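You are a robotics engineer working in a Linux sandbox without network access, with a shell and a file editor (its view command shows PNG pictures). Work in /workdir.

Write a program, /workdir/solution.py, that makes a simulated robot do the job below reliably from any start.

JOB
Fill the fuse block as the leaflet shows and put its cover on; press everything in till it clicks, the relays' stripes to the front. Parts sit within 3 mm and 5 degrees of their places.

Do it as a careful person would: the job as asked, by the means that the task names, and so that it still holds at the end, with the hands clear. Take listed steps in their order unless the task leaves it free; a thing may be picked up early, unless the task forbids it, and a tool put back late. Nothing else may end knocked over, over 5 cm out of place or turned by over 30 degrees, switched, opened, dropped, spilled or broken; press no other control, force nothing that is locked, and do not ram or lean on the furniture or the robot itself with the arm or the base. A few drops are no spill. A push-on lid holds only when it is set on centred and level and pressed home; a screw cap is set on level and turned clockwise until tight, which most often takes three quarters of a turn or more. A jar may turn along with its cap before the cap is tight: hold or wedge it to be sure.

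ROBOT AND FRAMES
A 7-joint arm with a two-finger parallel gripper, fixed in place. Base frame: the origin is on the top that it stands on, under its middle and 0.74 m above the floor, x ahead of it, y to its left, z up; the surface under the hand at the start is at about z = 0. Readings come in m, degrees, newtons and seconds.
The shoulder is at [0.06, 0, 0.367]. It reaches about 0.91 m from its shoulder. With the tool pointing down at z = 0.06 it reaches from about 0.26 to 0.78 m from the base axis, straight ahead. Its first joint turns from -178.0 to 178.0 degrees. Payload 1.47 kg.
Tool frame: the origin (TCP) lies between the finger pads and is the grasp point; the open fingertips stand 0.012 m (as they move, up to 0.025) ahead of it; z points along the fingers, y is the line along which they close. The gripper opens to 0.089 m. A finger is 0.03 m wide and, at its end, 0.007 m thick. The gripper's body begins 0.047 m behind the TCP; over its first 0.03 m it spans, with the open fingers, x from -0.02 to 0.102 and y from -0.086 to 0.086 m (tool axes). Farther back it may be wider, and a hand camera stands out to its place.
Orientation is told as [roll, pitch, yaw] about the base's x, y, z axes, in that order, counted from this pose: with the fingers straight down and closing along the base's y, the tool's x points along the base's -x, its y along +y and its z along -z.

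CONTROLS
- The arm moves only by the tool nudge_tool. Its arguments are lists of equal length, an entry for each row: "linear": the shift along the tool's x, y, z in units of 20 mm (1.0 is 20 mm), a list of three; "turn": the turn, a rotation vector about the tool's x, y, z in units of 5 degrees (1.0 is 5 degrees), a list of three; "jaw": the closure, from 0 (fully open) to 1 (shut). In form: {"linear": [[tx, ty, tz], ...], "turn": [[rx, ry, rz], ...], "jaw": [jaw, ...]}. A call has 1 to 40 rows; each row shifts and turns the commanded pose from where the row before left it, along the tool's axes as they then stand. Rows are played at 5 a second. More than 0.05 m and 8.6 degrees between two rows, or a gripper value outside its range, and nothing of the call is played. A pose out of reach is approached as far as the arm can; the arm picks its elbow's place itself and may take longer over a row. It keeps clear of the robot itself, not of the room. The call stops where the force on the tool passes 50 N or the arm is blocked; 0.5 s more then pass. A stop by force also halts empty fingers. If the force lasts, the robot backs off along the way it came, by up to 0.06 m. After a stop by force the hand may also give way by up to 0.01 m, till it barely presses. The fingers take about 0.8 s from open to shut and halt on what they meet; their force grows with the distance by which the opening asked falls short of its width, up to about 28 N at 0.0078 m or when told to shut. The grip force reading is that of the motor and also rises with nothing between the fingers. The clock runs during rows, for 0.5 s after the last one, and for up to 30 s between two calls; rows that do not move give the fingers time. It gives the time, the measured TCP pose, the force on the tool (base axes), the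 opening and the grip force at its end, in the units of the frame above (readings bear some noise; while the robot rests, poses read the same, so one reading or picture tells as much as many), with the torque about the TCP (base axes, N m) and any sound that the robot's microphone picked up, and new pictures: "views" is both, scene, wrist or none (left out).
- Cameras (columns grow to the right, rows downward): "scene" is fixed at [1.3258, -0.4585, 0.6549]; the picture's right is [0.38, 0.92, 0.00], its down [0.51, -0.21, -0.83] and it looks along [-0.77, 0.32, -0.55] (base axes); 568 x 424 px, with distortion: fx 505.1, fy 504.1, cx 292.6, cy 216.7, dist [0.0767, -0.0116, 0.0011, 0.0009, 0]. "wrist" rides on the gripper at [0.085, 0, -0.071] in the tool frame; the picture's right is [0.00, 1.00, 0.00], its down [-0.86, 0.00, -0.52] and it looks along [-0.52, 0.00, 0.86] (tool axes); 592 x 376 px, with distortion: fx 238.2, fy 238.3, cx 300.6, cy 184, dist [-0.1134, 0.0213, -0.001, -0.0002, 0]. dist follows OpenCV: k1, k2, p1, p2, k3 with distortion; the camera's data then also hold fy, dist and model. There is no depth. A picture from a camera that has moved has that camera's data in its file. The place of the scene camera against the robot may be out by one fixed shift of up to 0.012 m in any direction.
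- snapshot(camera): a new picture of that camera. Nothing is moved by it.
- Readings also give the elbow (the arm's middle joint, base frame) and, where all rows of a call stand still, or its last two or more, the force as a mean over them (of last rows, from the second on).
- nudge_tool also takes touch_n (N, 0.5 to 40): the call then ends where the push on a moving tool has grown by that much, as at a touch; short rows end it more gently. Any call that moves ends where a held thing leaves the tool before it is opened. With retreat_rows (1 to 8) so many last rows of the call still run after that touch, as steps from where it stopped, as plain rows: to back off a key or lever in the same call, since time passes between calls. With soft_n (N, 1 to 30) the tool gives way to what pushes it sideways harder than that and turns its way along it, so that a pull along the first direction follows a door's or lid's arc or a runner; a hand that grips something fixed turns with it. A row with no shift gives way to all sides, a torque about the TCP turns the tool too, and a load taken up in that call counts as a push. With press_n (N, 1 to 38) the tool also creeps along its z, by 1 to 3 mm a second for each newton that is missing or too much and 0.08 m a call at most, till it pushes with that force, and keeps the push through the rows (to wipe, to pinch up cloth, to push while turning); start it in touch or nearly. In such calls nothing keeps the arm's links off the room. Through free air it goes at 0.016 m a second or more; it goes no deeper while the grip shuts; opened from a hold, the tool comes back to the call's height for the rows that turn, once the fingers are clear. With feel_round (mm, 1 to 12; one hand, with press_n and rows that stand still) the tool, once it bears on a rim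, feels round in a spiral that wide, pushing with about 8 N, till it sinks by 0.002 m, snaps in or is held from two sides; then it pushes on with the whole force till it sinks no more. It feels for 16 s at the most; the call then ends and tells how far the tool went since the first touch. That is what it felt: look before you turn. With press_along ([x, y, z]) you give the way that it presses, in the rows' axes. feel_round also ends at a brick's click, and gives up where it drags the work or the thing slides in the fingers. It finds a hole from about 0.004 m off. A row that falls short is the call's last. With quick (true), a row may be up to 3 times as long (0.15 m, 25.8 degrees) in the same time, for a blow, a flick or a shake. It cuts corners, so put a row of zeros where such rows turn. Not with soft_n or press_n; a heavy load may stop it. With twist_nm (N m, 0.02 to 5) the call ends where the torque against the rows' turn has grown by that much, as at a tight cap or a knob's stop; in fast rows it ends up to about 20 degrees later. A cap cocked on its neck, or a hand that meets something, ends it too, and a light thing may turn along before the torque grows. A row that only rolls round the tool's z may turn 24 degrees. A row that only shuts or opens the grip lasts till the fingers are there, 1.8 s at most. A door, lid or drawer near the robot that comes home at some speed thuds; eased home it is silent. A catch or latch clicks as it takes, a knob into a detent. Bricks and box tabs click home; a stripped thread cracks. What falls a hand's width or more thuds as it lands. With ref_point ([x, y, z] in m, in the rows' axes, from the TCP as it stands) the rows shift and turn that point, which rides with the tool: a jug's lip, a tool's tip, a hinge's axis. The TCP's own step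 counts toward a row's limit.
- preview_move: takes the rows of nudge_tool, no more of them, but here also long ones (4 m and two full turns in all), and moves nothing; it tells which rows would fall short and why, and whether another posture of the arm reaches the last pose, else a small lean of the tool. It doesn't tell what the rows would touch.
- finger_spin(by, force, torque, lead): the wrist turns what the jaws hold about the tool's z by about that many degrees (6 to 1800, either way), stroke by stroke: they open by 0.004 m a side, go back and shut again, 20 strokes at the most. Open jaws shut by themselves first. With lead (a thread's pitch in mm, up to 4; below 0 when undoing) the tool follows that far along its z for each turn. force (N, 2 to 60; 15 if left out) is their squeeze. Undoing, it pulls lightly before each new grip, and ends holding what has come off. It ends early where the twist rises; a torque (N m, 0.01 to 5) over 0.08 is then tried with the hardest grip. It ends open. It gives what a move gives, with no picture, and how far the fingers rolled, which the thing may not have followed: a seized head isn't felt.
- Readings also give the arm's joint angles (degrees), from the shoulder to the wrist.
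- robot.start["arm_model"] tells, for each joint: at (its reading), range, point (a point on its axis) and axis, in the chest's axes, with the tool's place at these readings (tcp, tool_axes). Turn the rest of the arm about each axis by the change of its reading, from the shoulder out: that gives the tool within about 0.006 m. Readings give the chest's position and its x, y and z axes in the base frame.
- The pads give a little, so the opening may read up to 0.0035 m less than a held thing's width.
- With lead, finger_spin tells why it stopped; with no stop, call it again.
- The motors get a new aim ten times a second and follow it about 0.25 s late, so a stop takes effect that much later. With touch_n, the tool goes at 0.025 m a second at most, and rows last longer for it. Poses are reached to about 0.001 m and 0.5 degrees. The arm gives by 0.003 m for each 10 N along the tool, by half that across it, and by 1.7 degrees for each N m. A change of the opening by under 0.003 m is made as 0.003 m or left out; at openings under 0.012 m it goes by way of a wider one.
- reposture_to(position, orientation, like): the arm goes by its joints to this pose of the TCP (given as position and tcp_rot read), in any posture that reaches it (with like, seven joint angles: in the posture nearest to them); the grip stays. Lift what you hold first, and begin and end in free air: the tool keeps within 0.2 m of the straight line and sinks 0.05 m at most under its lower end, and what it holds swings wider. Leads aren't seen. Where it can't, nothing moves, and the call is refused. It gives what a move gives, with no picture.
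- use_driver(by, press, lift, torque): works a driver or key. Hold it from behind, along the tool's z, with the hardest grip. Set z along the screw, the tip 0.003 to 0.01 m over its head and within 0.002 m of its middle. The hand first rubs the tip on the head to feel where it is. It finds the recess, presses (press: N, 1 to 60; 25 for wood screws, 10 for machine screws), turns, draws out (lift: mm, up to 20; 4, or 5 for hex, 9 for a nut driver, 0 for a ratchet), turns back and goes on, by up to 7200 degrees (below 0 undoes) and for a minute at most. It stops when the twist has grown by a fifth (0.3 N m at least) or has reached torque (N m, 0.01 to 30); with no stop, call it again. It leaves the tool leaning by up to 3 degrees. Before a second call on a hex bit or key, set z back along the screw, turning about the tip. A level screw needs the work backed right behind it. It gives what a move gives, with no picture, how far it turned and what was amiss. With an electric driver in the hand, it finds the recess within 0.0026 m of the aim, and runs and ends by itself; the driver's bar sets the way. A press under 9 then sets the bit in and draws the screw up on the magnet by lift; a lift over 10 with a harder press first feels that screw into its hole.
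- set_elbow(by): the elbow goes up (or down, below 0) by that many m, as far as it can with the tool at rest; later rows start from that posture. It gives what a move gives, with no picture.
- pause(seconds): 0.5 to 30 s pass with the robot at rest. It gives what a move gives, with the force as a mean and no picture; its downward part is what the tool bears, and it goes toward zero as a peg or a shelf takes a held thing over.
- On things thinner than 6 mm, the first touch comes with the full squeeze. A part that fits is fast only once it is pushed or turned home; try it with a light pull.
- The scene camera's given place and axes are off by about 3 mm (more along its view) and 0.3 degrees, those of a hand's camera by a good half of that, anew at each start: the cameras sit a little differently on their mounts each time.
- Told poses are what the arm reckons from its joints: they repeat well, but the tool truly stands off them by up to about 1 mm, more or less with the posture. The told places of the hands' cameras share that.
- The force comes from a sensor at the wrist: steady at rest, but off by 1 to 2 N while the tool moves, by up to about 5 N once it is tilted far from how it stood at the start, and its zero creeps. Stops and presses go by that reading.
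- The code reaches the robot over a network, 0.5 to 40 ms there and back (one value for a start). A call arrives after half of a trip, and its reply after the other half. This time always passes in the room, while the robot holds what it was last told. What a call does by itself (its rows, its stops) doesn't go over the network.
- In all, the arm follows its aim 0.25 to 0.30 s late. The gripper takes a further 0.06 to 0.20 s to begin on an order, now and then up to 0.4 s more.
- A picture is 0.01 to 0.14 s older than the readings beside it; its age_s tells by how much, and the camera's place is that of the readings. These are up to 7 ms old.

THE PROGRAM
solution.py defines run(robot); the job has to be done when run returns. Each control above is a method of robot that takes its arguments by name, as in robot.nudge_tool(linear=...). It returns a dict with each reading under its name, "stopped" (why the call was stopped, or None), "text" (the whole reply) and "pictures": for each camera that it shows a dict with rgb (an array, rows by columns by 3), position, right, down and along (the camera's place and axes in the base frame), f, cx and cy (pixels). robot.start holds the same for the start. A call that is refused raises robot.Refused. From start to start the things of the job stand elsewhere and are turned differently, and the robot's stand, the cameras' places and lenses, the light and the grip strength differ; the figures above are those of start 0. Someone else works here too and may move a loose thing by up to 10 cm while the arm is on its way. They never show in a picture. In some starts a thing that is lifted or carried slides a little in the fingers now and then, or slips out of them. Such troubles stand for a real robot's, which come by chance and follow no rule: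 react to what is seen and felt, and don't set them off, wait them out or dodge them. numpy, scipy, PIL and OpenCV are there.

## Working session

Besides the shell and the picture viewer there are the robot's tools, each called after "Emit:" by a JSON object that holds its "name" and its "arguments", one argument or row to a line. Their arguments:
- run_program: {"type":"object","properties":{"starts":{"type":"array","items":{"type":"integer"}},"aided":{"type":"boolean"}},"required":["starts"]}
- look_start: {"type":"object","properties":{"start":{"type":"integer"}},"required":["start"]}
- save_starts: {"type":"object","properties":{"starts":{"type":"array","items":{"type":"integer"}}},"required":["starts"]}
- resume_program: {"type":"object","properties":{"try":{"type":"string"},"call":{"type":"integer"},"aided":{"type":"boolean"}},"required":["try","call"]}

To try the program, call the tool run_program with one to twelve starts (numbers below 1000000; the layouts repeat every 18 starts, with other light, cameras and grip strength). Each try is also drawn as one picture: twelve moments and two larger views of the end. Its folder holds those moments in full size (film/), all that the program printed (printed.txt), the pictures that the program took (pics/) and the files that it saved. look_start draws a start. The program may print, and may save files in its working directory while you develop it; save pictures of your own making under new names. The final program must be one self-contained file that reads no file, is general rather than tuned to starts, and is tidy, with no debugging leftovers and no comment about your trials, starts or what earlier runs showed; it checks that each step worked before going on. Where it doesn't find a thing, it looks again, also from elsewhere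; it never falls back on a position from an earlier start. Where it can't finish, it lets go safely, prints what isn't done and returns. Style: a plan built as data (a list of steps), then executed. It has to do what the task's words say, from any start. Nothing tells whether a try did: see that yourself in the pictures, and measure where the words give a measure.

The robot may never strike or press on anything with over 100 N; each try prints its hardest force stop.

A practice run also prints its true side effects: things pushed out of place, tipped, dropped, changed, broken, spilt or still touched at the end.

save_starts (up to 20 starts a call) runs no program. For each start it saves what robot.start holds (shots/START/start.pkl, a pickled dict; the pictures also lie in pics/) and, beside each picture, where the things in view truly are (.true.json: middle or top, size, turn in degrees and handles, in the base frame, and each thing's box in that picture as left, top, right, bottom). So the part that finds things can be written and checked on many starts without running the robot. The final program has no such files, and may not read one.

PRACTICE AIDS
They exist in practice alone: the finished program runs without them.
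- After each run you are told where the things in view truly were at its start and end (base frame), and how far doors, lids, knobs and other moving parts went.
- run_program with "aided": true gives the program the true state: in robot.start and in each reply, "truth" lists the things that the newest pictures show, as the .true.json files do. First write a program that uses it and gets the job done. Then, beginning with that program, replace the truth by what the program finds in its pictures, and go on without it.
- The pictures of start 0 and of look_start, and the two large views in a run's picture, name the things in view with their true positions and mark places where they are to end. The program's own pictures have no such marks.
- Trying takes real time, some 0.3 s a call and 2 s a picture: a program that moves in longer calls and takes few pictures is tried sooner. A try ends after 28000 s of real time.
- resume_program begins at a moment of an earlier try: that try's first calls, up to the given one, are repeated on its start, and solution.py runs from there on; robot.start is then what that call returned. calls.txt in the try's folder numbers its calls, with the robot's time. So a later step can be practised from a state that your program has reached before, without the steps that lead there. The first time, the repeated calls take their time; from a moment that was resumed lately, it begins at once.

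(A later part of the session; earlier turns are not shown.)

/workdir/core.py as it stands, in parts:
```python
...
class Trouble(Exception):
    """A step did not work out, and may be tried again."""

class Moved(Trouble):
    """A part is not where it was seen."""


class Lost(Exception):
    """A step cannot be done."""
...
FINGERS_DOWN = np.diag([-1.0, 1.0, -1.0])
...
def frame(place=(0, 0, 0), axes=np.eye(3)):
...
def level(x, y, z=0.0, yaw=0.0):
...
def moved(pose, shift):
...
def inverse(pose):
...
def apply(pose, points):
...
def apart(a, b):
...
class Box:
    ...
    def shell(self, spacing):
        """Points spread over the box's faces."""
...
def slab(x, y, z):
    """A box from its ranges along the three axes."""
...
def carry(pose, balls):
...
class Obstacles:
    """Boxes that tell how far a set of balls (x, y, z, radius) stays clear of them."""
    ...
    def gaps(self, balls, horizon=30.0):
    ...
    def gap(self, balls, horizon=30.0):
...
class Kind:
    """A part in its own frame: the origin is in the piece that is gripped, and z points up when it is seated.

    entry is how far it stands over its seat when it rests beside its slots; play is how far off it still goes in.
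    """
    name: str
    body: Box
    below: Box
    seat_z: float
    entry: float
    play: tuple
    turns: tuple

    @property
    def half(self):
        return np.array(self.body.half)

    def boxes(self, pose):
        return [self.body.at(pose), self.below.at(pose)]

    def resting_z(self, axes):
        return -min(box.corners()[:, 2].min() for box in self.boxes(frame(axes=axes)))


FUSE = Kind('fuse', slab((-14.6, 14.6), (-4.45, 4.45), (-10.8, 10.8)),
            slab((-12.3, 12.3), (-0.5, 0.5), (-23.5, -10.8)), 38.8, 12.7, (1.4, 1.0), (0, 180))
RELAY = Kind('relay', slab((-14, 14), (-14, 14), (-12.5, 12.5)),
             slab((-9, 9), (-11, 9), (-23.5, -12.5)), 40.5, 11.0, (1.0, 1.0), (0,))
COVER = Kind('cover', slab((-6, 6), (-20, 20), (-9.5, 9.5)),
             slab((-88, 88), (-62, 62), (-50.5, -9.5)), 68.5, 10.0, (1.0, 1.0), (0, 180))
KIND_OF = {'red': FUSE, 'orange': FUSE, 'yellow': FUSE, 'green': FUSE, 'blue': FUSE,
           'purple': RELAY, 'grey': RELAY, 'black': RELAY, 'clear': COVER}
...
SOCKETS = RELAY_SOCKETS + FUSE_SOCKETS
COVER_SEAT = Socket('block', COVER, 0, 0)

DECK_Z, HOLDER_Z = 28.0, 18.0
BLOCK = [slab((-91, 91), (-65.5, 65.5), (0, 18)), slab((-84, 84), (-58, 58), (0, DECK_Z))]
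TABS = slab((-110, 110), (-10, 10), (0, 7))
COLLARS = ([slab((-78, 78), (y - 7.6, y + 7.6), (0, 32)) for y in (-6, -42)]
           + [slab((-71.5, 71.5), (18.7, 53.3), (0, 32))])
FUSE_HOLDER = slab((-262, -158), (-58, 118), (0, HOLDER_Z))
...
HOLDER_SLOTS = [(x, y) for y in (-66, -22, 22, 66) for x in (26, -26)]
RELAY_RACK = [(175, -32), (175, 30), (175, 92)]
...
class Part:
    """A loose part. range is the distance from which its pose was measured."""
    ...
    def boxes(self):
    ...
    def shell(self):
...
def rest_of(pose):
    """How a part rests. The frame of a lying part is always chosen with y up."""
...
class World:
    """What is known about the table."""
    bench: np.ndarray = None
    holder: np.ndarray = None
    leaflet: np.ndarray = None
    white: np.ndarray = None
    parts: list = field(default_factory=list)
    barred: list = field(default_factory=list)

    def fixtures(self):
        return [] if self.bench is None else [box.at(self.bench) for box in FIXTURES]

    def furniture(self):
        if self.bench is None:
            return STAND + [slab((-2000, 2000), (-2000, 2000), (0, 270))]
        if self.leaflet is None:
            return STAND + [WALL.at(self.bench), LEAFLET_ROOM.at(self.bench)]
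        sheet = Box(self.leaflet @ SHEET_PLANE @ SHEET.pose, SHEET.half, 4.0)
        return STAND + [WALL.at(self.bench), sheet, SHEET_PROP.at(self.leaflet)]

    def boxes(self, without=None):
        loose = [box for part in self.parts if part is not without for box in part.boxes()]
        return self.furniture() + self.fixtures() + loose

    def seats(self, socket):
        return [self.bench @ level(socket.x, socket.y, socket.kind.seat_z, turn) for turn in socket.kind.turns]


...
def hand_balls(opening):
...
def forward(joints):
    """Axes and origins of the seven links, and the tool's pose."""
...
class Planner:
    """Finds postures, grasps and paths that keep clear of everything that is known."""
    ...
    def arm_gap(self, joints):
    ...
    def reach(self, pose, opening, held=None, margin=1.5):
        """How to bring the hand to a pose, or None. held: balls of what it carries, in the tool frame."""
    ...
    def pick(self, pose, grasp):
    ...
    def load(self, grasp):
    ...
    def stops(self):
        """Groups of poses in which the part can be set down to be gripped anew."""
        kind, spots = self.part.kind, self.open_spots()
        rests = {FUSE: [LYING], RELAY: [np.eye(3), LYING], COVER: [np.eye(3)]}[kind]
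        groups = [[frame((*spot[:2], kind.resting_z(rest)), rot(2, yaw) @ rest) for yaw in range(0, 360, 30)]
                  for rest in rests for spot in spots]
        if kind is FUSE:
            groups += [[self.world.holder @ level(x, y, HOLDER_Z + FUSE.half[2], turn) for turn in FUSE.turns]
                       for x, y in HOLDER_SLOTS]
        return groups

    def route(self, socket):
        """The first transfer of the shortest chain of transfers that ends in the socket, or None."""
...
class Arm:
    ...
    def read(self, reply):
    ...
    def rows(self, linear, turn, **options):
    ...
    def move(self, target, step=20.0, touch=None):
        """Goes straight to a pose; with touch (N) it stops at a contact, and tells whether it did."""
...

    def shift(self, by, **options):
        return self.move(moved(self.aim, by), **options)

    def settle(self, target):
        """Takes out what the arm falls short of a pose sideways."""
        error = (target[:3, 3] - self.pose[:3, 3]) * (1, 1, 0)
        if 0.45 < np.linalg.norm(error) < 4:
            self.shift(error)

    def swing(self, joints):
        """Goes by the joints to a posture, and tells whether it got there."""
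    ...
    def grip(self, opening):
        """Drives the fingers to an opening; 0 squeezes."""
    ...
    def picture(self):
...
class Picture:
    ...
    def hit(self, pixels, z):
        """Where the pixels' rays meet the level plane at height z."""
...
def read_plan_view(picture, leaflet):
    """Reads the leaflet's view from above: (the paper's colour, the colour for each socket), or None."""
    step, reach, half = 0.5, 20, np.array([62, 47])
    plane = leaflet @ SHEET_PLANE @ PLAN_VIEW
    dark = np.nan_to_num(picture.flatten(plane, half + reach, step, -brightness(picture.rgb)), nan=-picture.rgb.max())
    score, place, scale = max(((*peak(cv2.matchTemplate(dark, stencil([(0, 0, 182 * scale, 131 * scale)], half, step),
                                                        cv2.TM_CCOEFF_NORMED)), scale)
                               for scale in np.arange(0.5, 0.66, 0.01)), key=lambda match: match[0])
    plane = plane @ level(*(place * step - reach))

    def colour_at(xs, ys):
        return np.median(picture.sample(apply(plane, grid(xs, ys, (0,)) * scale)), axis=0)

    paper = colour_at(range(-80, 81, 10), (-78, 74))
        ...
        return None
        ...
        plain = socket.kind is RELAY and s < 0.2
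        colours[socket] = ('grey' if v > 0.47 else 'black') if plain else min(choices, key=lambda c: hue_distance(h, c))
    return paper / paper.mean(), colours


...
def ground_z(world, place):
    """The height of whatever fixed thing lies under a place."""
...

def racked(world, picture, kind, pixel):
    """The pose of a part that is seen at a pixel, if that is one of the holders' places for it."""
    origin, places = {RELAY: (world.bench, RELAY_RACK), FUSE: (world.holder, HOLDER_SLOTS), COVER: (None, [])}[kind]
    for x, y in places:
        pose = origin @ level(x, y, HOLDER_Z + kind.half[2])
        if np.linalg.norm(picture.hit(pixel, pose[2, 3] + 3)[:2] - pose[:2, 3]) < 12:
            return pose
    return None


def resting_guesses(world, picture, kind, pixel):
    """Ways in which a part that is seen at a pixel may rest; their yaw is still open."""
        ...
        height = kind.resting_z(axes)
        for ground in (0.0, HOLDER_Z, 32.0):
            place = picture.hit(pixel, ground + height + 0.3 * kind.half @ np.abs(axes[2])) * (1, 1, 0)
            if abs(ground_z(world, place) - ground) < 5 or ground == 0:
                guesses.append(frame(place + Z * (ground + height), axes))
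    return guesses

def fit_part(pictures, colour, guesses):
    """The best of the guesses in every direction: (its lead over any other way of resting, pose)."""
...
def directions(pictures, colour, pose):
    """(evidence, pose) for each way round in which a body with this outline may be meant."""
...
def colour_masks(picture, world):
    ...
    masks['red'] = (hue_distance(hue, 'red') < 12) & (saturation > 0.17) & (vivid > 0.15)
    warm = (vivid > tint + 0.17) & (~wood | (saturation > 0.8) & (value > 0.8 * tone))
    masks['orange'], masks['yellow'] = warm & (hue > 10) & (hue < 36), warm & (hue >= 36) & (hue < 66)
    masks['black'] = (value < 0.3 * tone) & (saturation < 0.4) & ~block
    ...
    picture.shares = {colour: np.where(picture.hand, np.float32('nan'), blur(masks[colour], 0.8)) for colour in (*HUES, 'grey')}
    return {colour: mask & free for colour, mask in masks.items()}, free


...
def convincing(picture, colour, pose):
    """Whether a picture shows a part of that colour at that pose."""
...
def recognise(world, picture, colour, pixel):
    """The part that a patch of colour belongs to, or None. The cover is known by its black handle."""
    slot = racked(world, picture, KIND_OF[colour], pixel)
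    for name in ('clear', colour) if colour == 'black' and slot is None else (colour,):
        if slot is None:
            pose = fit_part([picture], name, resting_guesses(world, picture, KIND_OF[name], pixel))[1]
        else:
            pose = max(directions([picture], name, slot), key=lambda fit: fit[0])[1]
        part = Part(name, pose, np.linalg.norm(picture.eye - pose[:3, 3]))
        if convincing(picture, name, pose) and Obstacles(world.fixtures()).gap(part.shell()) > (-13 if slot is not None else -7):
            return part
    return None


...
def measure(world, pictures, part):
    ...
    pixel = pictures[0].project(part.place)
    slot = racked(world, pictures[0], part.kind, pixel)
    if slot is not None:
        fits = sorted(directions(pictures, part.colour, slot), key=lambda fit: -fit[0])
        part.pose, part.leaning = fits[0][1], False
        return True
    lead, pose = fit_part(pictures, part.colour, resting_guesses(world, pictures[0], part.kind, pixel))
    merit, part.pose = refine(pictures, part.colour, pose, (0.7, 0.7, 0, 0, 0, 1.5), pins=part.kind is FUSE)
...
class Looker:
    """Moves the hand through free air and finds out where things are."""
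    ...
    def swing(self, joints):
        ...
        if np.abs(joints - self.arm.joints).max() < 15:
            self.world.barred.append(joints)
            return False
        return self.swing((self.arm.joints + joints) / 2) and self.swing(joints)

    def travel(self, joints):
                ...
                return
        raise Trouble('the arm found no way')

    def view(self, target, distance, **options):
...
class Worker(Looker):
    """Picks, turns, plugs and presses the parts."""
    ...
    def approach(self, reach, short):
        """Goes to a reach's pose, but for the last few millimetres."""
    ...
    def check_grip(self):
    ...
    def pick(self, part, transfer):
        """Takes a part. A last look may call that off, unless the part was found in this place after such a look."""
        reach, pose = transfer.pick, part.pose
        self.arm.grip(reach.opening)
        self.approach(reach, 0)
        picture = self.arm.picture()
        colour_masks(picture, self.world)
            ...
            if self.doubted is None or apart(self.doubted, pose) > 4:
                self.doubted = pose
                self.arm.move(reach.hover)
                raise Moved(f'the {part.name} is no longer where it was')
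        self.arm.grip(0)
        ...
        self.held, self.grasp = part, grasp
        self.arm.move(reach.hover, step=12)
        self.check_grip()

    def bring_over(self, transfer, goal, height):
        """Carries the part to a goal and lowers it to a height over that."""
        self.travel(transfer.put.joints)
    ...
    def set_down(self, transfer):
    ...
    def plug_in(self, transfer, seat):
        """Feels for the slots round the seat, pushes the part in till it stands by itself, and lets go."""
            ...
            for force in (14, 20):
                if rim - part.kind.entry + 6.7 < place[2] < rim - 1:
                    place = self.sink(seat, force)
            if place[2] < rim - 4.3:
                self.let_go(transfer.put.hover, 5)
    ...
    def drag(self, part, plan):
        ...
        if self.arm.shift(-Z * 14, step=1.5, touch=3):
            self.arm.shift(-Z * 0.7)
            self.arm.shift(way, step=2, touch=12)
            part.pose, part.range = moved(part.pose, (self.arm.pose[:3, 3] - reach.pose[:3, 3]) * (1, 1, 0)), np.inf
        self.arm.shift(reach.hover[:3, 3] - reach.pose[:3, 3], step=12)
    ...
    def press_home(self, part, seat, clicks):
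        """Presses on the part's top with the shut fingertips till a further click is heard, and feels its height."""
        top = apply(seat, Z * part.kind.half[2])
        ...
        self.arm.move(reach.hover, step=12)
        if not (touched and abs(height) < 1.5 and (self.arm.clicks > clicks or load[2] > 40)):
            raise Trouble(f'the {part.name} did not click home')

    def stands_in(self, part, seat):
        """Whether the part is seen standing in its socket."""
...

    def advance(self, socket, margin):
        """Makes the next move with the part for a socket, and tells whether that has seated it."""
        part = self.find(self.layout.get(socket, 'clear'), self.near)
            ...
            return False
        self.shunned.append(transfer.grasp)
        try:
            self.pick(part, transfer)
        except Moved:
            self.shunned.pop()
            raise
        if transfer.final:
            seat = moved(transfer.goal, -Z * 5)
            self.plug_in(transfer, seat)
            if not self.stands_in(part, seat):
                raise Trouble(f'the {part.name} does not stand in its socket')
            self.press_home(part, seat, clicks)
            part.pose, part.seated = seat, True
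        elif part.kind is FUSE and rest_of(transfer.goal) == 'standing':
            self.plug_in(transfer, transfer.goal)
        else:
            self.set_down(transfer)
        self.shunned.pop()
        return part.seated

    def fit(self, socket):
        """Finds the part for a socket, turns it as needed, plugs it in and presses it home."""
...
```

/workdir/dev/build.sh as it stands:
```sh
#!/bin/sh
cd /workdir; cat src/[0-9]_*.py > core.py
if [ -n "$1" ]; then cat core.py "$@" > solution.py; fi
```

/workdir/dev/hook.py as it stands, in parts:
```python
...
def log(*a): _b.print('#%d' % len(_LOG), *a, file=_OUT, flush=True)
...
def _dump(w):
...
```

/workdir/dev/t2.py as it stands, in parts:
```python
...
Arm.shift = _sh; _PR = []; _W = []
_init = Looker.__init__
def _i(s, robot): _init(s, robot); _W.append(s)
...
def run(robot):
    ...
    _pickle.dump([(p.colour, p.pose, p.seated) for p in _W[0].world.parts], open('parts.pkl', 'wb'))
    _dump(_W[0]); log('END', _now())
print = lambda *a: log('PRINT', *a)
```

```bash
cd /workdir && cat > dev/ed.py <<'E'
def sub(path, old, new):
    import glob
    path=glob.glob('/workdir/src/%s*.py'%path)[0] if len(path)==1 else path
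    s=open(path).read(); assert s.count(old)==1,(path,old[:60],s.count(old)); open(path,'w').write(s.replace(old,new))
E
cd dev && python3 - <<'E'
from ed import sub
sub('5',"v > 0.47","v > 0.35")
sub('2',"slab((-6, 6), (-20, 20), (-9.5, 9.5))","slab((-7, 7), (-20, 20), (-9.5, 9.5))")
sub('2',"68.5, 10.0, (1.0, 1.0), (0, 180))","70.7, 8.0, 2.0, (1.5, 1.5), (0, 180))")
sub('2',"38.8, 12.7, (1.4","38.8, 12.7, 4.3, (1.4")
sub('2',"40.5, 11.0, (1.0","40.5, 11.0, 3.5, (1.0")
sub('2',"    entry: float\n","    entry: float\n    bite: float\n")
sub('2',"""    entry is how far it stands over its seat when it rests beside its slots; play is how far off it still goes in.
""","""    entry: how far it stands over its seat when it rests beside its slots; bite: how far it has to sink from there
    to stand by itself; play: how far off it still goes in; turns: the ways round in which it may be seated.
""")
sub('2',"    barred: list = field(default_factory=list)\n","    barred: list = field(default_factory=list)\n    blocked: list = field(default_factory=list)\n")
sub('2','''    """What is known about the table."""''','''    """What is known about the table. barred are postures, and blocked are places, that proved to be of no use."""''')
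sub('3',"""                       for x, y in HOLDER_SLOTS]
        return groups
""","""                       for x, y in HOLDER_SLOTS]
        return [group for group in groups if all(apart(group[0], pose) > 15 for pose in self.world.blocked[-4:])]
""")
sub('6',"""    warm = (vivid > tint + 0.17) & (~wood | (saturation > 0.8) & (value > 0.8 * tone))
""","""    warm = vivid > tint + 0.17
""")
sub('6',"""    return {colour: mask & free for colour, mask in masks.items()}, free
""","""    for colour in ('orange', 'yellow'):
        masks[colour] &= ~wood | (saturation > 0.8) & (value > 0.8 * tone)
    return {colour: mask & free for colour, mask in masks.items()}, free
""")
sub('6',"""        for ground in (0.0, HOLDER_Z, 32.0):
            place = picture.hit(pixel, ground + height + 0.3 * kind.half @ np.abs(axes[2])) * (1, 1, 0)
            if abs(ground_z(world, place) - ground) < 5 or ground == 0:
""","""        for ground in (0.0, kind.seat_z + 1 - height) if kind is COVER else (0.0, HOLDER_Z, COLLAR_Z):
            place = picture.hit(pixel, ground + height + 0.3 * kind.half @ np.abs(axes[2])) * (1, 1, 0)
            if abs(ground_z(world, place) - ground) < (12 if kind is COVER else 5) or ground == 0:
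""")
sub('2',"DECK_Z, HOLDER_Z = 28.0, 18.0","HOLDER_Z, DECK_Z, COLLAR_Z = 18.0, 28.0, 32.0")
sub('2',"(0, 32)) for y in","(0, COLLAR_Z)) for y in")
sub('2',"(18.7, 53.3), (0, 32))","(18.7, 53.3), (0, COLLAR_Z))")
sub('6',"""def racked(world, picture, kind, pixel):
    \"\"\"The pose of a part that is seen at a pixel, if that is one of the holders' places for it.\"\"\"
    origin, places = {RELAY: (world.bench, RELAY_RACK), FUSE: (world.holder, HOLDER_SLOTS), COVER: (None, [])}[kind]
    for x, y in places:
        pose = origin @ level(x, y, HOLDER_Z + kind.half[2])
        if np.linalg.norm(picture.hit(pixel, pose[2, 3] + 3)[:2] - pose[:2, 3]) < 12:
            return pose
    return None
""","""def racked(world, pictures, colour, pixel):
    \"\"\"The pose of a part that is seen at a pixel of the first picture, if it stands in one of the holders.\"\"\"
    kind = KIND_OF[colour]
    origin, places = {RELAY: (world.bench, RELAY_RACK), FUSE: (world.holder, HOLDER_SLOTS), COVER: (None, [])}[kind]
    for x, y in places:
        pose = origin @ level(x, y, HOLDER_Z + kind.half[2])
        if np.linalg.norm(pictures[0].hit(pixel, pose[2, 3] + 3)[:2] - pose[:2, 3]) < 12:
            pose = max(directions(pictures, colour, pose), key=lambda fit: fit[0])[1]
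            return pose if any(convincing(picture, colour, pose) for picture in pictures) else None
    return None
""")
sub('6',"""    slot = racked(world, picture, KIND_OF[colour], pixel)
    for name in ('clear', colour) if colour == 'black' and slot is None else (colour,):
        if slot is None:
            pose = fit_part([picture], name, resting_guesses(world, picture, KIND_OF[name], pixel))[1]
        else:
            pose = max(directions([picture], name, slot), key=lambda fit: fit[0])[1]
        part = Part(name, pose, np.linalg.norm(picture.eye - pose[:3, 3]))
        if convincing(picture, name, pose) and Obstacles(world.fixtures()).gap(part.shell()) > (-13 if slot is not None else -7):
            return part
    return None
""","""    pose = racked(world, [picture], colour, pixel)
    if pose is not None:
        return Part(colour, pose, np.linalg.norm(picture.eye - pose[:3, 3]))
    for name in ('clear', colour) if colour == 'black' else (colour,):
        pose = fit_part([picture], name, resting_guesses(world, picture, KIND_OF[name], pixel))[1]
        part = Part(name, pose, np.linalg.norm(picture.eye - pose[:3, 3]))
        if convincing(picture, name, pose) and Obstacles(world.fixtures()).gap(part.shell()) > -7:
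            return part
    return None
""")
sub('6',"""    slot = racked(world, pictures[0], part.kind, pixel)
    if slot is not None:
        fits = sorted(directions(pictures, part.colour, slot), key=lambda fit: -fit[0])
        part.pose, part.leaning = fits[0][1], False
        return True
""","""    pose = racked(world, pictures, part.colour, pixel)
    if pose is not None:
        part.pose, part.leaning = pose, False
        return True
""")
sub('7',"""                return
        raise Trouble('the arm found no way')""","""                return
        self.world.barred.append(joints)
        raise Trouble('the arm found no way')""")
sub('4',"""    def shift(self, by, **options):
        return self.move(moved(self.aim, by), **options)
""","""    def shift(self, by, **options):
        return self.move(moved(self.aim, by), **options)

    def wipe(self, by, force):
        \"\"\"Goes slowly sideways while it presses down with a force.\"\"\"
        count, axes = int(np.clip(np.linalg.norm(by) / 3, 1, 37)), self.aim[:3, :3]
        linear = [np.zeros(3)] * 2 + [by @ axes / count] * count + [np.zeros(3)]
        self.rows(linear, np.zeros((len(linear), 3)), press_n=force, press_along=(-Z @ axes).tolist())
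        self.aim = frame(self.pose[:3, 3], axes)
""")
sub('8',"""            self.arm.shift(-Z * 0.7)
            self.arm.shift(way, step=2, touch=12)
""","""            self.arm.wipe(way, 5)
""")
sub('8',"""                if rim - part.kind.entry + 6.7 < place[2] < rim - 1:""","""                if part.kind is not COVER and rim - part.kind.entry + 6.7 < place[2] < rim - 1:""")
sub('8',"if place[2] < rim - 4.3:","if place[2] < rim - part.kind.bite:")
sub('8',"""        if not (touched and abs(height) < 1.5 and (self.arm.clicks > clicks or load[2] > 40)):
            raise Trouble(f'the {part.name} did not click home')
""","""        return touched and abs(height) < 2.2 and (self.arm.clicks > clicks or load[2] > 40 and height < 0.8)
""")
sub('8','''"""Presses on the part's top with the shut fingertips till a further click is heard, and feels its height."""''','''"""Presses on the part with the shut fingertips till it clicks, and tells whether it then feels seated."""''')
sub('8',"""        self.shunned.append(transfer.grasp)
        try:
            self.pick(part, transfer)
        except Moved:
            self.shunned.pop()
            raise
        if transfer.final:
            seat = moved(transfer.goal, -Z * 5)
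            self.plug_in(transfer, seat)
            if not self.stands_in(part, seat):
                raise Trouble(f'the {part.name} does not stand in its socket')
            self.press_home(part, seat, clicks)
            part.pose, part.seated = seat, True
        elif part.kind is FUSE and rest_of(transfer.goal) == 'standing':
            self.plug_in(transfer, transfer.goal)
        else:
            self.set_down(transfer)
        self.shunned.pop()
        return part.seated
""","""        self.pick(part, transfer)
        if transfer.final:
            self.seat(transfer, clicks)
        else:
            self.put_aside(transfer)
        return part.seated
""")
sub('8',"""    def advance(self, socket, margin):
""","""    def put_aside(self, transfer):
        \"\"\"Puts the held part where it is to be gripped anew.\"\"\"
        self.world.blocked.append(transfer.goal)
        if self.held.kind is FUSE and rest_of(transfer.goal) == 'standing':
            self.plug_in(transfer, transfer.goal)
        else:
            self.set_down(transfer)
        self.world.blocked.pop()

    def seat(self, transfer, clicks):
        \"\"\"Plugs the held part in and presses it home. clicks: how many were heard before it was picked.\"\"\"
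        part, seat = self.held, moved(transfer.goal, -Z * 5)
        self.plug_in(transfer, seat)
        for _ in range(3):
            if not self.stands_in(part, seat):
                raise Trouble(f'the {part.name} does not stand in its socket')
            if self.press_home(part, seat, clicks):
                part.pose, part.seated = seat, True
                return
        raise Trouble(f'the {part.name} did not click home')

    def advance(self, socket, margin):
""")
sub('8',"""        self.arm.grip(reach.opening)
        self.approach(reach, 0)
        picture""","""        self.shunned.append(transfer.grasp)
        self.arm.grip(reach.opening)
        self.approach(reach, 0)
        picture""")
sub('8',"""                self.doubted = pose
                self.arm.move(reach.hover)
                raise Moved(""","""                self.doubted, self.shunned = pose, []
                self.arm.move(reach.hover)
                raise Trouble(""")
sub('8',"""        self.arm.move(reach.hover, step=12)
        self.check_grip()

    def bring""","""        self.arm.move(reach.hover, step=12)
        self.check_grip()
        self.shunned = []

    def bring""")
sub('1','''class Moved(Trouble):
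    """A part is not where it was seen."""


''','')
sub('/workdir/dev/t2.py',"_init = Looker.__init__","""_STATES = {}
_adv = Worker.advance
def _a(s, socket, margin):
    _STATES[len(_LOG)] = _pickle.dumps((socket.name, s.world, {k.name: v for k, v in s.layout.items()}, s.arm.mount, s.arm.told_mount, s.arm.opening, s.near) if 0 else
        (socket.name, [(p.colour, p.pose, p.range, p.sightings, p.leaning, p.seated) for p in s.world.parts], {k.name: v for k, v in s.layout.items()}, s.arm.opening, s.near))
    return _adv(s, socket, margin)
Worker.advance = _a
_init = Looker.__init__""")
sub('/workdir/dev/t2.py',"    _dump(_W[0]);","    _pickle.dump(_STATES, open('states.pkl', 'wb'))\n    _dump(_W[0]);")
E
cd .. && dev/build.sh dev/hook.py dev/t2.py && python3 -c "import solution" && rm -f out.txt
```

```text
(no output)
```

Emit:
{"name": "run_program", "arguments": {
  "starts": [2,13,17,1,8,11],
  "aided": true
}}

```text
start 2: the program ran to its end; ended at 1275 s after 851 calls; force stops 0; side effects: none; picture: runs/016_start2/film.png
truly, at the start (base frame, m): blade fuse middle [0.544, 0.053, 0.004], turned 112.0 degrees; blade fuse middle [0.454, 0.048, 0.004], turned -107.0 degrees; blade fuse middle [0.493, -0.275, 0.004], turned -124.0 degrees; blade fuse middle [0.377, 0.108, 0.004], turned 66.0 degrees; blade fuse middle [0.257, 0.12, 0.004], turned 7.0 degrees; blade fuse middle [0.544, -0.182, 0.004], turned 179.0 degrees; blade fuse middle [0.642, -0.175, 0.004], turned -117.0 degrees; blade fuse middle [0.664, -0.067, 0.006], turned 0.0 degrees; plug-in relay middle [0.599, -0.257, 0.014], turned 60.0 degrees; plug-in relay middle [0.656, 0.029, 0.014], turned 176.0 degrees; plug-in relay middle [0.725, -0.02, 0.025], turned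 0.0 degrees; fuse cover middle [0.906, -0.06, 0.03], turned 146.0 degrees; leaflet middle [0.535, 0.257, 0.133], turned -1.0 degrees
truly, at the end (base frame, m): blade fuse middle [0.49, -0.056, 0.033], turned 180.0 degrees; blade fuse middle [0.53, -0.056, 0.032], turned -180.0 degrees; blade fuse middle [0.53, -0.092, 0.033], turned 180.0 degrees; blade fuse middle [0.57, -0.092, 0.033], turned 180.0 degrees; blade fuse middle [0.49, -0.092, 0.033], turned -180.0 degrees; blade fuse middle [0.57, -0.056, 0.032], turned 180.0 degrees; blade fuse middle [0.61, -0.056, 0.033], turned -180.0 degrees; blade fuse middle [0.61, -0.092, 0.033], turned -180.0 degrees; plug-in relay middle [0.496, -0.014, 0.035], turned 0.0 degrees; plug-in relay middle [0.55, -0.014, 0.035], turned 1.0 degrees; plug-in relay middle [0.604, -0.014, 0.035], turned 0.0 degrees; fuse cover middle [0.55, -0.05, 0.05], turned 179.0 degrees; leaflet middle [0.535, 0.257, 0.133], turned -1.0 degrees

start 13: the program ran to its end; ended at 964 s after 615 calls; force stops 1, the hardest at 50 N; side effects: none; picture: runs/016_start13/film.png
truly, at the start (base frame, m): blade fuse middle [0.499, -0.221, 0.004], turned -140.0 degrees; blade fuse middle [0.458, -0.312, 0.004], turned 102.0 degrees; blade fuse middle [0.533, 0.032, 0.004], turned 148.0 degrees; blade fuse middle [0.382, -0.293, 0.004], turned -179.0 degrees; blade fuse middle [0.222, -0.07, 0.004], turned -10.0 degrees; blade fuse middle [0.576, -0.263, 0.004], turned -141.0 degrees; blade fuse middle [0.657, 0.046, 0.004], turned -170.0 degrees; blade fuse middle [0.355, 0.138, 0.004], turned 145.0 degrees; plug-in relay middle [0.664, -0.213, 0.014], turned -31.0 degrees; plug-in relay middle [0.792, 0.037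, 0.014], turned 96.0 degrees; plug-in relay middle [0.725, -0.07, 0.025], turned 0.0 degrees; fuse cover middle [0.904, -0.079, 0.03], turned -178.0 degrees; leaflet middle [0.658, 0.2, 0.133], turned -1.0 degrees
truly, at the end (base frame, m): blade fuse middle [0.49, -0.106, 0.033], turned 180.0 degrees; blade fuse middle [0.53, -0.106, 0.032], turned 180.0 degrees; blade fuse middle [0.57, -0.106, 0.032], turned 180.0 degrees; blade fuse middle [0.57, -0.142, 0.032], turned -180.0 degrees; blade fuse middle [0.49, -0.142, 0.033], turned -180.0 degrees; blade fuse middle [0.53, -0.142, 0.032], turned 180.0 degrees; blade fuse middle [0.61, -0.106, 0.033], turned 180.0 degrees; blade fuse middle [0.61, -0.142, 0.033], turned -180.0 degrees; plug-in relay middle [0.496, -0.064, 0.035], turned 0.0 degrees; plug-in relay middle [0.55, -0.064, 0.035], turned 0.0 degrees; plug-in relay middle [0.604, -0.064, 0.036], turned 0.0 degrees; fuse cover middle [0.55, -0.1, 0.05], turned 180.0 degrees

start 17: the program ran to its end; ended at 1157 s after 714 calls; force stops 0; side effects: none; picture: runs/016_start17/film.png
truly, at the start (base frame, m): blade fuse middle [0.05, 0.439, 0.004], turned 109.0 degrees; blade fuse middle [0.393, 0.447, 0.004], turned -72.0 degrees; blade fuse middle [0.322, 0.382, 0.004], turned -134.0 degrees; blade fuse middle [0.245, 0.63, 0.004], turned -35.0 degrees; blade fuse middle [0.254, 0.544, 0.004], turned -104.0 degrees; blade fuse middle [0.371, 0.306, 0.004], turned -160.0 degrees; blade fuse middle [0.165, 0.589, 0.004], turned 172.0 degrees; blade fuse middle [0.42, 0.529, 0.004], turned 172.0 degrees; plug-in relay middle [0.218, 0.075, 0.025], turned -90.0 degrees; plug-in relay middle [0.342, 0.075, 0.025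], turned -90.0 degrees; plug-in relay middle [0.28, 0.075, 0.025], turned -90.0 degrees; fuse cover middle [0.34, -0.136, 0.03], turned -172.0 degrees; leaflet middle [0.526, 0.269, 0.133], turned -90.0 degrees
truly, at the end (base frame, m): blade fuse middle [0.244, 0.31, 0.032], turned 90.0 degrees; blade fuse middle [0.244, 0.27, 0.032], turned 90.0 degrees; blade fuse middle [0.208, 0.27, 0.033], turned -90.0 degrees; blade fuse middle [0.208, 0.23, 0.033], turned -90.0 degrees; blade fuse middle [0.208, 0.31, 0.033], turned 90.0 degrees; blade fuse middle [0.244, 0.23, 0.033], turned -90.0 degrees; blade fuse middle [0.244, 0.19, 0.033], turned -90.0 degrees; blade fuse middle [0.208, 0.19, 0.032], turned -90.0 degrees; plug-in relay middle [0.286, 0.304, 0.036], turned -90.0 degrees; plug-in relay middle [0.286, 0.25, 0.035], turned -90.0 degrees; plug-in relay middle [0.286, 0.196, 0.035], turned -90.0 degrees; fuse cover middle [0.25, 0.25, 0.05], turned -90.0 degrees; leaflet middle [0.526, 0.269, 0.133], turned -90.0 degrees

start 1: the program ran to its end; ended at 955 s after 584 calls; force stops 0; side effects: ws block cover is still touched; picture: runs/016_start1/film.png
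truly, at the start (base frame, m): blade fuse middle [0.442, 0.31, 0.004], turned -86.0 degrees; blade fuse middle [0.378, -0.049, 0.004], turned 89.0 degrees; blade fuse middle [0.338, 0.203, 0.004], turned 107.0 degrees; blade fuse middle [0.58, 0.077, 0.004], turned -17.0 degrees; blade fuse middle [0.684, 0.07, 0.004], turned 176.0 degrees; blade fuse middle [0.34, 0.114, 0.004], turned -47.0 degrees; blade fuse middle [0.583, 0.354, 0.004], turned -121.0 degrees; blade fuse middle [0.519, 0.309, 0.004], turned 145.0 degrees; plug-in relay middle [0.213, 0.122, 0.014], turned 37.0 degrees; plug-in relay middle [0.366, -0.118, 0.025], turned -135.0 degrees; plug-in relay middle [0.322, -0.074, 0.025], turned -135.0 degrees; fuse cover middle [0.161, -0.169, 0.03], turned 110.0 degrees
truly, at the end (base frame, m): blade fuse middle [0.463, 0.118, 0.032], turned 45.0 degrees; blade fuse middle [0.434, 0.089, 0.033], turned 45.0 degrees; blade fuse middle [0.409, 0.115, 0.032], turned -135.0 degrees; blade fuse middle [0.378, 0.033, 0.033], turned 45.0 degrees; blade fuse middle [0.437, 0.143, 0.033], turned 45.0 degrees; blade fuse middle [0.406, 0.061, 0.033], turned 45.0 degrees; blade fuse middle [0.381, 0.086, 0.033], turned -135.0 degrees; blade fuse middle [0.352, 0.058, 0.033], turned -135.0 degrees; plug-in relay middle [0.488, 0.083, 0.035], turned -135.0 degrees; plug-in relay middle [0.45, 0.045, 0.035], turned -135.0 degrees; plug-in relay middle [0.411, 0.007, 0.035], turned -135.0 degrees; fuse cover middle [0.287, 0.317, 0.076], turned -31.0 degrees

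start 8: the program ran to its end; ended at 944 s after 598 calls; force stops 2, the hardest at 50 N; side effects: none; picture: runs/016_start8/film.png
truly, at the start (base frame, m): blade fuse middle [0.505, -0.316, 0.004], turned 84.0 degrees; blade fuse middle [0.573, -0.286, 0.004], turned -14.0 degrees; blade fuse middle [0.316, -0.307, 0.004], turned 28.0 degrees; blade fuse middle [0.271, 0.038, 0.004], turned 157.0 degrees; blade fuse middle [0.159, -0.125, 0.004], turned 143.0 degrees; blade fuse middle [0.443, -0.324, 0.004], turned -14.0 degrees; blade fuse middle [0.52, -0.038, 0.004], turned 87.0 degrees; blade fuse middle [0.434, -0.257, 0.004], turned -160.0 degrees; plug-in relay middle [0.675, -0.182, 0.025], turned 0.0 degrees; plug-in relay middle [0.675, -0.058, 0.025], turned 0.0 degrees; plug-in relay middle [0.675, -0.12, 0.025], turned 0.0 degrees; fuse cover middle [0.833, -0.312, 0.03], turned -1.0 degrees; leaflet middle [0.638, 0.113, 0.133], turned -1.0 degrees
truly, at the end (base frame, m): blade fuse middle [0.56, -0.192, 0.032], turned 180.0 degrees; blade fuse middle [0.48, -0.156, 0.032], turned -180.0 degrees; blade fuse middle [0.48, -0.192, 0.033], turned -180.0 degrees; blade fuse middle [0.56, -0.156, 0.032], turned -180.0 degrees; blade fuse middle [0.44, -0.192, 0.033], turned 180.0 degrees; blade fuse middle [0.52, -0.156, 0.032], turned 180.0 degrees; blade fuse middle [0.52, -0.192, 0.032], turned 180.0 degrees; blade fuse middle [0.44, -0.156, 0.032], turned -180.0 degrees; plug-in relay middle [0.446, -0.114, 0.035], turned 0.0 degrees; plug-in relay middle [0.5, -0.114, 0.035], turned 0.0 degrees; plug-in relay middle [0.554, -0.114, 0.035], turned 0.0 degrees; fuse cover middle [0.5, -0.15, 0.05], turned 0.0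 degrees

start 11: the program ran to its end; ended at 999 s after 605 calls; force stops 1, the hardest at 50 N; side effects: none; picture: runs/016_start11/film.png
truly, at the start (base frame, m): blade fuse middle [0.282, 0.669, 0.004], turned 96.0 degrees; blade fuse middle [0.486, 0.594, 0.004], turned -52.0 degrees; blade fuse middle [0.128, 0.641, 0.004], turned -109.0 degrees; blade fuse middle [0.347, 0.356, 0.004], turned 140.0 degrees; blade fuse middle [0.167, 0.462, 0.004], turned 78.0 degrees; blade fuse middle [0.111, 0.348, 0.004], turned 4.0 degrees; blade fuse middle [0.131, 0.577, 0.004], turned -30.0 degrees; blade fuse middle [0.366, 0.418, 0.004], turned 72.0 degrees; plug-in relay middle [0.218, 0.175, 0.025], turned -90.0 degrees; plug-in relay middle [0.244, 0.096, 0.014], turned 87.0 degrees; plug-in relay middle [0.28, 0.175, 0.025], turned -90.0 degrees; fuse cover middle [0.239, -0.072, 0.03], turned 74.0 degrees
truly, at the end (base frame, m): blade fuse middle [0.208, 0.29, 0.033], turned -90.0 degrees; blade fuse middle [0.244, 0.37, 0.033], turned 90.0 degrees; blade fuse middle [0.208, 0.37, 0.033], turned 90.0 degrees; blade fuse middle [0.244, 0.29, 0.032], turned 90.0 degrees; blade fuse middle [0.208, 0.41, 0.033], turned 90.0 degrees; blade fuse middle [0.244, 0.33, 0.032], turned 90.0 degrees; blade fuse middle [0.208, 0.33, 0.032], turned -90.0 degrees; blade fuse middle [0.244, 0.41, 0.033], turned 90.0 degrees; plug-in relay middle [0.286, 0.404, 0.035], turned -90.0 degrees; plug-in relay middle [0.286, 0.35, 0.035], turned -90.0 degrees; plug-in relay middle [0.286, 0.296, 0.035], turned -90.0 degrees; fuse cover middle [0.25, 0.35, 0.05], turned 90.0 degrees
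```

```bash
cd /workdir; python3 dev/sum.py 016 | cut -c1-1000
```

```text
016_start1 ...R1 .R2 .R3 .F1 D.F2 ..F3 .F4 .F5 .F6(3) .F7 ..F8 .[#504 arm found no way.][#505 arm found no way.][#506 arm found no way.][#507 arm found no way.][#508 arm found no way.][#509 arm found no way.][#510 arm found no way.][#511 arm found no way.][#512 arm found no way.][#513 arm found no way.][#514 arm found no way.][#515 arm found no way.][#516 arm found no way.][#517 arm found no way.][#518 arm found no way.][#519 arm found no way.][#520 arm found no way.][#521 arm found no way.][#528 clear cover met something on its way down.][#532 clear cover met something on its way down.][#536 clear cover met something on its way down.][#540 clear cover met something on its way down.][#544 clear cover met something on its way down.][#548 clear cover met something on its way down.][#552 clear cover met something on its way down.][#556 clear cover met something on its way down.][#560 clear cover met something on its way down.][#564 clear cover met something on its way down.][#568 clear co
016_start2 ..R1(3) ..[#107 arm was stopped: held thing left tool; commanded][#131 arm found no way.].[#144 arm was stopped: held thing left tool; commanded]..R2 .R3(6) .F1(5) .F2(2) ..F3(2) .[#525 orange fuse did not find its slots.].F4(25) .F5(6) .F6(3) .F7 ..F8 DD.block END 1274.9
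016_start8 .R1 .R2 .R3 ..F1 .F2(3) .F3 [#269 orange fuse is no longer where it was.]..F4 .F5 .F6 ..F7 ..F8(10) D.block END 944.1
016_start11 .R1(2) [#63 arm found no way.][#68 arm found no way.][#73 arm found no way.]...R2 .R3 ..F1 D..F2 ..F3 .F4 ..F5 ..F6 .F7 ..F8(2) .block END 999.3
016_start13 ..R1 ...R2 .R3 ..F1 .F2 ..F3 ..F4 .F5 [#426 yellow fuse is no longer where it was.].F6 .F7 ..F8 D.block END 964.4
016_start17 .R1 .R2 .R3 .F1(2) ..F2(2) ..F3(5) ...F4(2) .F5(5) D.[#538 yellow fuse did not find its slots.].F6(25) .F7(2) ..F8 .block END 1156.7
```

```bash
cd /workdir && awk '/fit F8/{p=1} p' runs/016_start1/out.txt | cut -c1-140 | grep -v "no way\.\|met something" | head -8; python3 dev/calls.py 016_start1 498 505 10; python3 dev/calls.py 016_start1 521 529 10; pk(){ awk -v a=$2 -v b=$3 '{n=substr($1,2)+0} n>=a&&n<=b' runs/$1/out.txt | grep -v "there\|stands_in\|  press\|  down" | sed 's/^#[0-9]* sink//' | cut -c1-110 | awk '/^ /{printf "%s",$0;next}{print "";printf "%s",$0}' | tr -s ' '; echo; }; pk 016_start2 425 545; pk 016_start17 440 560; pk 016_start11 55 80;  python3 dev/h3.py 016_start2 | head -1
```

```text
#495 fit F8 DONE t=806
#498 inspect True clear standing [356.3 -17.3  50.5] err [-0.7 -0.2  0. ]
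#502   there True clar 0.52 share -1.00
#504 pick w40/42.0 lean 15 final True goal standing d [0.5 0.  0.5]
#572 PRINT Stopped: it took too many tries. Not done: put the cover on.
#584 END 954.6
498 snapshot
499 nudge  t812 [320.   19.6 212.2] hd134.7 ln-23.0 rl0.0 F [ 0.1  0.3 -0.2] w52.8  
500 repos  t816 [355.5 -18.3 111.1] hd-115.6 ln15.2 rl-0.1 F [ 0.1  0.2 -0.4] w52.8  
501 nudge 6 t818 [355.8 -18.6  71.3] hd-115.6 ln15.2 rl-0.1 F [ 0.1  0.4 -0.3] w52.8  
502 snapshot
503 nudge  t821 [355.8 -18.7  71.4] hd-115.6 ln15.2 rl-0.1 F [ 0.1 -0.  -0.4] w42.0  
504 nudge  t822 [355.3 -21.  109.1] hd-115.6 ln14.9 rl-0.1 F [-0.4 -2.3 -9.1] w42.0  
505 nudge  t825 [356.  -18.  146.8] hd-115.6 ln14.6 rl-0.2 F [ 0.6  1.6 -5.4] w42.0  
521 nudge  t861 [356.  -18.2 146.9] hd-115.6 ln14.7 rl-0.2 F [ 0.8  2.5 -4. ] w42.0  
522 nudge  t862 [356.  -18.2 146.9] hd-115.6 ln14.7 rl-0.2 F [ 0.9  2.5 -4. ] w42.0  
523 repos  t865 [373.2 122.9 216.7] hd-26.5 ln5.0 rl18.6 F [ 0.1  0.1 -1.8] w42.0  
524 repos  t867 [ 47.1  50.7 246.3] hd40.5 ln9.6 rl9.8 F [ 0.   0.1 -1.9] w42.0  
525 repos  t869 [ -80.3 -258.9  279.9] hd105.1 ln15.0 rl0.1 F [ 0.1  0.2 -1.9] w42.0  
526 repos  t870 [ -79.8 -258.9  149.1] hd104.8 ln15.1 rl0.1 F [ 0.1 -0.1 -1.8] w42.0  
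527 nudge  t871 [ -80.  -258.6  149.6] hd104.8 ln15.1 rl0.1 F [-0.2  0.1 -1.7] w42.0  
528 nudge 6 t874 [ -80.7 -258.7  118.4] hd104.8 ln15.1 rl0.1 F [ 0.   0.3 -0.6] w42.0 stopped in 
529 nudge  t875 [ -80.1 -258.5  145.3] hd104.8 ln15.1 rl0.1 F [ 0.1  0.1 -2. ] w42.0  

#427 pick w29/29.0 lean -48 final True goal standing d [ 0. 0.7 -0. ] 8 [-0.5 0.1 14.8] 8 [ 0. -0.5 14.6] 8 [-0.6 3.2 14.4] 8 [-0.5 -0.3 14.3] 8 [-0.5 2.5 14.2] 8 [ 0.2 0. 14.4] 8 [-0.4 -3.4 14.6] 8 [-0.1 -2. 14.4] 8 [-0.5 2.9 14.2] 8 [-0.3 1. 14.5] 8 [ 1. 0.3 13.7] 8 [-0.5 -0.3 16.6] 8 [-0.9 0.6 16.9] 8 [ 1.4 -1.3 18.3] 8 [ 2. 2.6 18.6] 8 [-0.7 -0.4 15.2] 8 [-0.9 -1.3 15.5] 8 [ 2. 0.9 18.6] 8 [-3. 0.3 18.5] 8 [-0. 5.3 18.5] 8 [ 0. -6.7 18.7] 8 [ 1. -2.4 14.4] 8 [-2.7 -1.1 18.7] 8 [-0.5 -4. 18.5]
#525 PRINT Trying again: the orange fuse did not find its slots.
#537 inspect True orange lying [-183.8 -182. 4.4] err [ 0.3 -0.3 0.5]
#544 pick w29/29.0 lean -55 final True goal standing d [ 0. -0.1 -0.4]
 8 [ 0.5 0.8 11.8] 8 [ 0.7 -0.8 12. ] 8 [-0.2 -0.7 12.1] 8 [-0.2 1.7 9.5] 14 [-0.2 1.7 9.5] 20 [-0.2 1.7 9.5] 8 [ 1.3 -2.8 12.1] 8 [-1.6 0. 12. ] 8 [-1.3 -1.9 11.9] 8 [1. 1.5 9.8] 14 [1. 1.5 9.8] 20 [1. 1.5 9.8] 8 [-0.6 4. 12.1] 8 [-0.3 1.9 9.9] 14 [-0.3 1.9 9.9] 20 [-0.3 1.9 9.9] 8 [ 2.7 -0.2 11.8] 8 [-0.5 -3.2 12. ] 8 [ 2.4 -0.5 11.6] 8 [-0.6 1.7 9.7] 14 [-0.6 1.7 9.7] 20 [-0.6 1.7 9.7] 8 [ 0.1 -5.2 15.8] 8 [ 1.9 3.3 11.9] 8 [ 0.3 -0.5 12.1] 8 [ 0.6 5.5 14.1] 8 [-1.5 0.2 11.7] 8 [ 2.3 -2.9 11.7] 8 [-3. 2.7 11.6] 8 [ 2.9 2. 11.8] 8 [-1.4 -1.7 11.9] 8 [-1.1 5.8 15.5]
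#538 PRINT Trying again: the yellow fuse did not find its slots.
#550 inspect True yellow lying [-141.1 -179.4 4.5] err [-0.2 0.9 0.5]
#557 pick w29/29.3 lean -55 final True goal standing d [ 0. -0.1 0.1]

#59 fit R1 DONE t=94
#62 inspect True purple lying [259.6 -5.2 13.9] err [ 0.5 -0. 0. ]
#63 PRINT Trying again: the arm found no way.
#67 inspect True purple lying [259.6 -5.2 13.9] err [ 0.6 -0.1 0. ]
#68 PRINT Trying again: the arm found no way.
#72 inspect True purple lying [259.9 -5.5 13.9] err [ 0.3 -0.3 0. ]
#73 PRINT Trying again: the arm found no way.
#77 inspect True purple lying [259.9 -5.6 13.9] err [ 0.2 -0.3 0. ]
016_start2Traceback (most recent call last):
  File "/workdir/dev/h3.py", line 13, in <module>
    print(t)
          ^
NameError: name 't' is not defined
```

View /workdir/runs/016_start13/film.png

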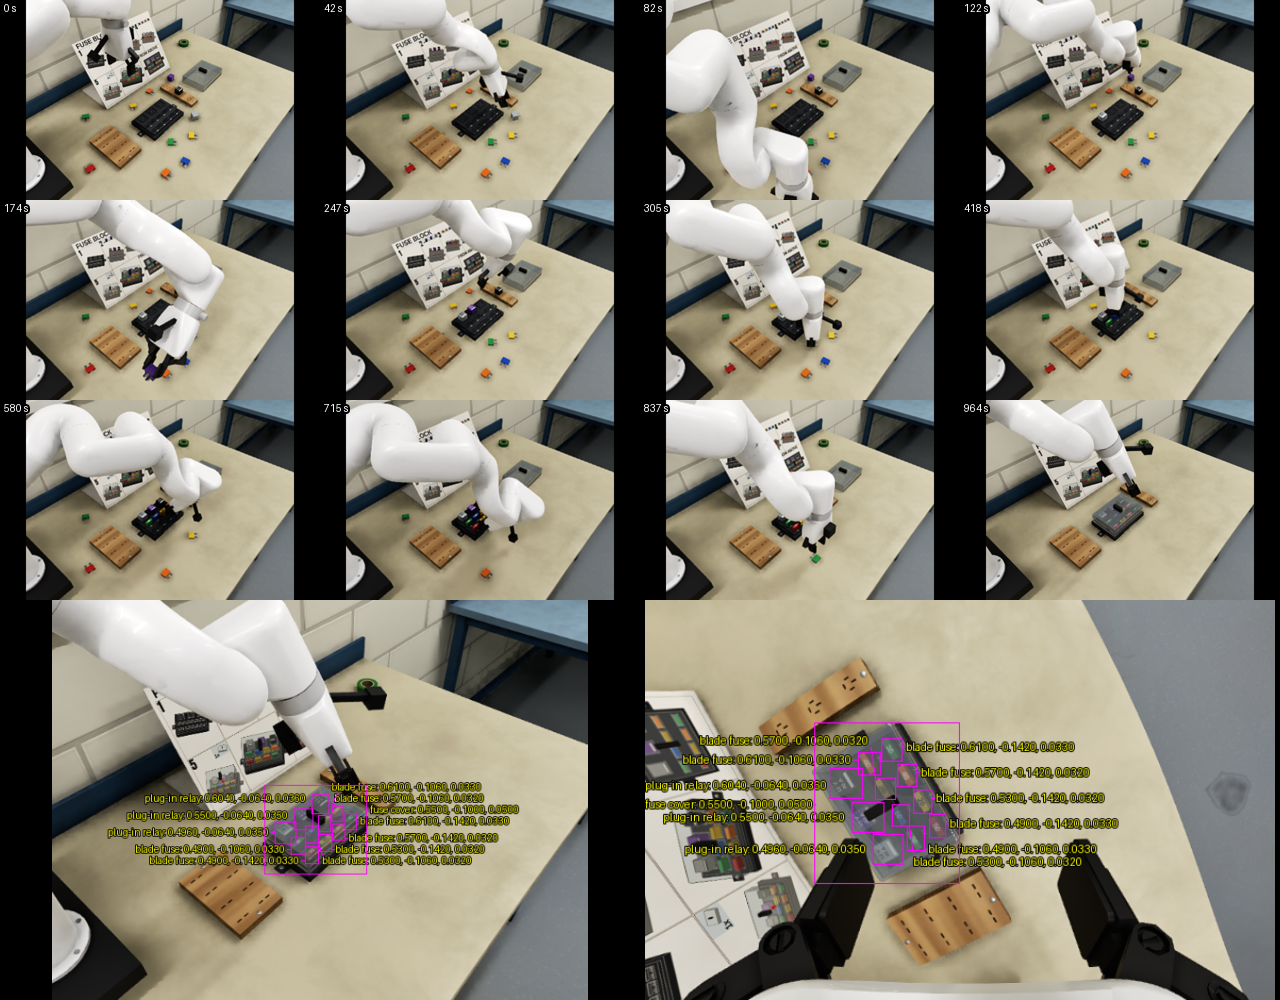

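```bash
cd /workdir && cat >> dev/off.py <<'E'
def state_of(run,n):
    D=pickle.load(open('runs/'+run+'/log.pkl','rb'));S=pickle.load(open('runs/'+run+'/states.pkl','rb'))
    k=max(k for k in S if k<=n);name,parts,layout,opening,near=pickle.loads(S[k])
    w=World(D['bench'],D['holder'],D['leaflet'],D['white']);w.parts=[Part(*p) for p in parts]
    sock=[s for s in SOCKETS+[COVER_SEAT] if s.name==name][0]
    return D,w,sock,layout.get(name,'clear')
def pose_at(D,n):
    r=D['log'][n-1][2];return frame(np.array(r['position'])*1e3,Rotation.from_euler('xyz',r['tcp_rot'],degrees=True).as_matrix()@FINGERS_DOWN)
E
grep "sink 8.* 9\.[5-9]\]" runs/016_start17/out.txt | tail -4; python3 dev/calls.py 016_start17 466 472 8; cat > dev/p4.py <<'E'
from off import *
D,w,sock,col=state_of('016_start17',470);B=inverse(w.bench)
n=int([l for l in open('runs/016_start17/out.txt') if 'sink 20' in l][0].split()[0][1:])
pose=pose_at(D,n);hb=hand_balls(29.3);balls=carry(pose,hb)
for p in w.parts:
    if p.seated:
        g=Obstacles(p.boxes()).gaps(balls);i=g.argmin()
        if g[i]<12: print(p.colour,apply(B,p.place),'gap %.1f'%g[i],'ball',hb[i],apply(B,balls[i,:3]))
D,w,sock,col=state_of('016_start11',62);part=[p for p in w.parts if p.colour==col][0]
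t=Planner(w,part,2).route(sock);now=np.array(D['log'][62][2]['joint angles']);print(part.place,now,t.pick.joints,t.pick.hover[:3,3])
P=Planner(w);load=hand_balls(42)
for j in (now,t.pick.joints):
    pose=forward(j)[1];b=carry(pose,load);print(pose[:3,3],P.arm_gap(j),P.everything.gap(b),(b[:,2]-b[:,3]).min())
print(P.path(now,t.pick.joints,load))
for j in np.linspace(now,t.pick.joints,8):
    pose=forward(j)[1];b=carry(pose,load);print(pose[:3,3],'%.0f %.0f %.0f'%(P.arm_gap(j),P.everything.gap(b),(b[:,2]-b[:,3]).min()))
E
python3 dev/p4.py
```

```text
#454 sink 8 [-0.2  1.7  9.5]
#470 sink 8 [1.  1.5 9.8]
#480 sink 8 [-0.3  1.9  9.9]
#499 sink 8 [-0.6  1.7  9.7]
466 nudge  t741 [-18.4 -64.7  68.7] hd90.1 ln42.0 rl0.2 F [-1.3 -1.  -1. ] w29.3  
467 nudge 8 t743 [-18.6 -64.9  64.9] hd90.1 ln42.0 rl0.2 F [-1.1 -1.1 -0.3] w29.3 stopped  
468 nudge  t744 [-17.9 -64.8  68.8] hd90.1 ln42.0 rl0.2 F [-1.  -0.8 -1.2] w29.3  
469 nudge  t745 [-21.2 -68.1  68.6] hd90.1 ln42.0 rl0.2 F [-1.2 -1.2 -1.2] w29.3  
470 nudge 8 t748 [-20.9 -68.3  62.7] hd90.1 ln42.2 rl0.2 F [-1.2 -0.1  0.9] w29.3  
471 nudge 14 t750 [-20.9 -68.3  62.7] hd90.1 ln42.2 rl0.2 F [-1.2 -0.1  0.9] w29.3  
472 nudge 20 t753 [-20.9 -68.3  62.7] hd90.1 ln42.2 rl0.2 F [-1.3 -0.1  1. ] w29.3  
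red [-60.  -42.   38.8] gap 4.0 ball [-10.   21.6  25.2   0. ] [-41.5 -44.2  50.5]
[244.1  90.1  14. ] [ 54.5  -8.8  -1.4 171.6 -41.1  33.5 150.9] [-132.9   60.8   56.3  173.6  -55.2   36.7  -93. ] [243.2  77.4 105.1]
[219.5 134.3 107. ] 30.0 30.0 78.87078706589702
[243.2  77.4 105.1] 12.930441905924027 30.0 78.07028483064772
None
[219.5 134.3 107. ] 30 30 79
[214.3  45.   76.1] 30 21 40
[166.5 -10.3  53.2] 30 3 16
[108.2 -14.8  40. ] 26 -46 6
[75.5 24.2 38. ] 13 -64 3
[92.2 77.3 48.1] 6 -29 9
[157.2 105.3  70.6] 6 -14 31
[243.2  77.4 105.1] 13 30 78
```

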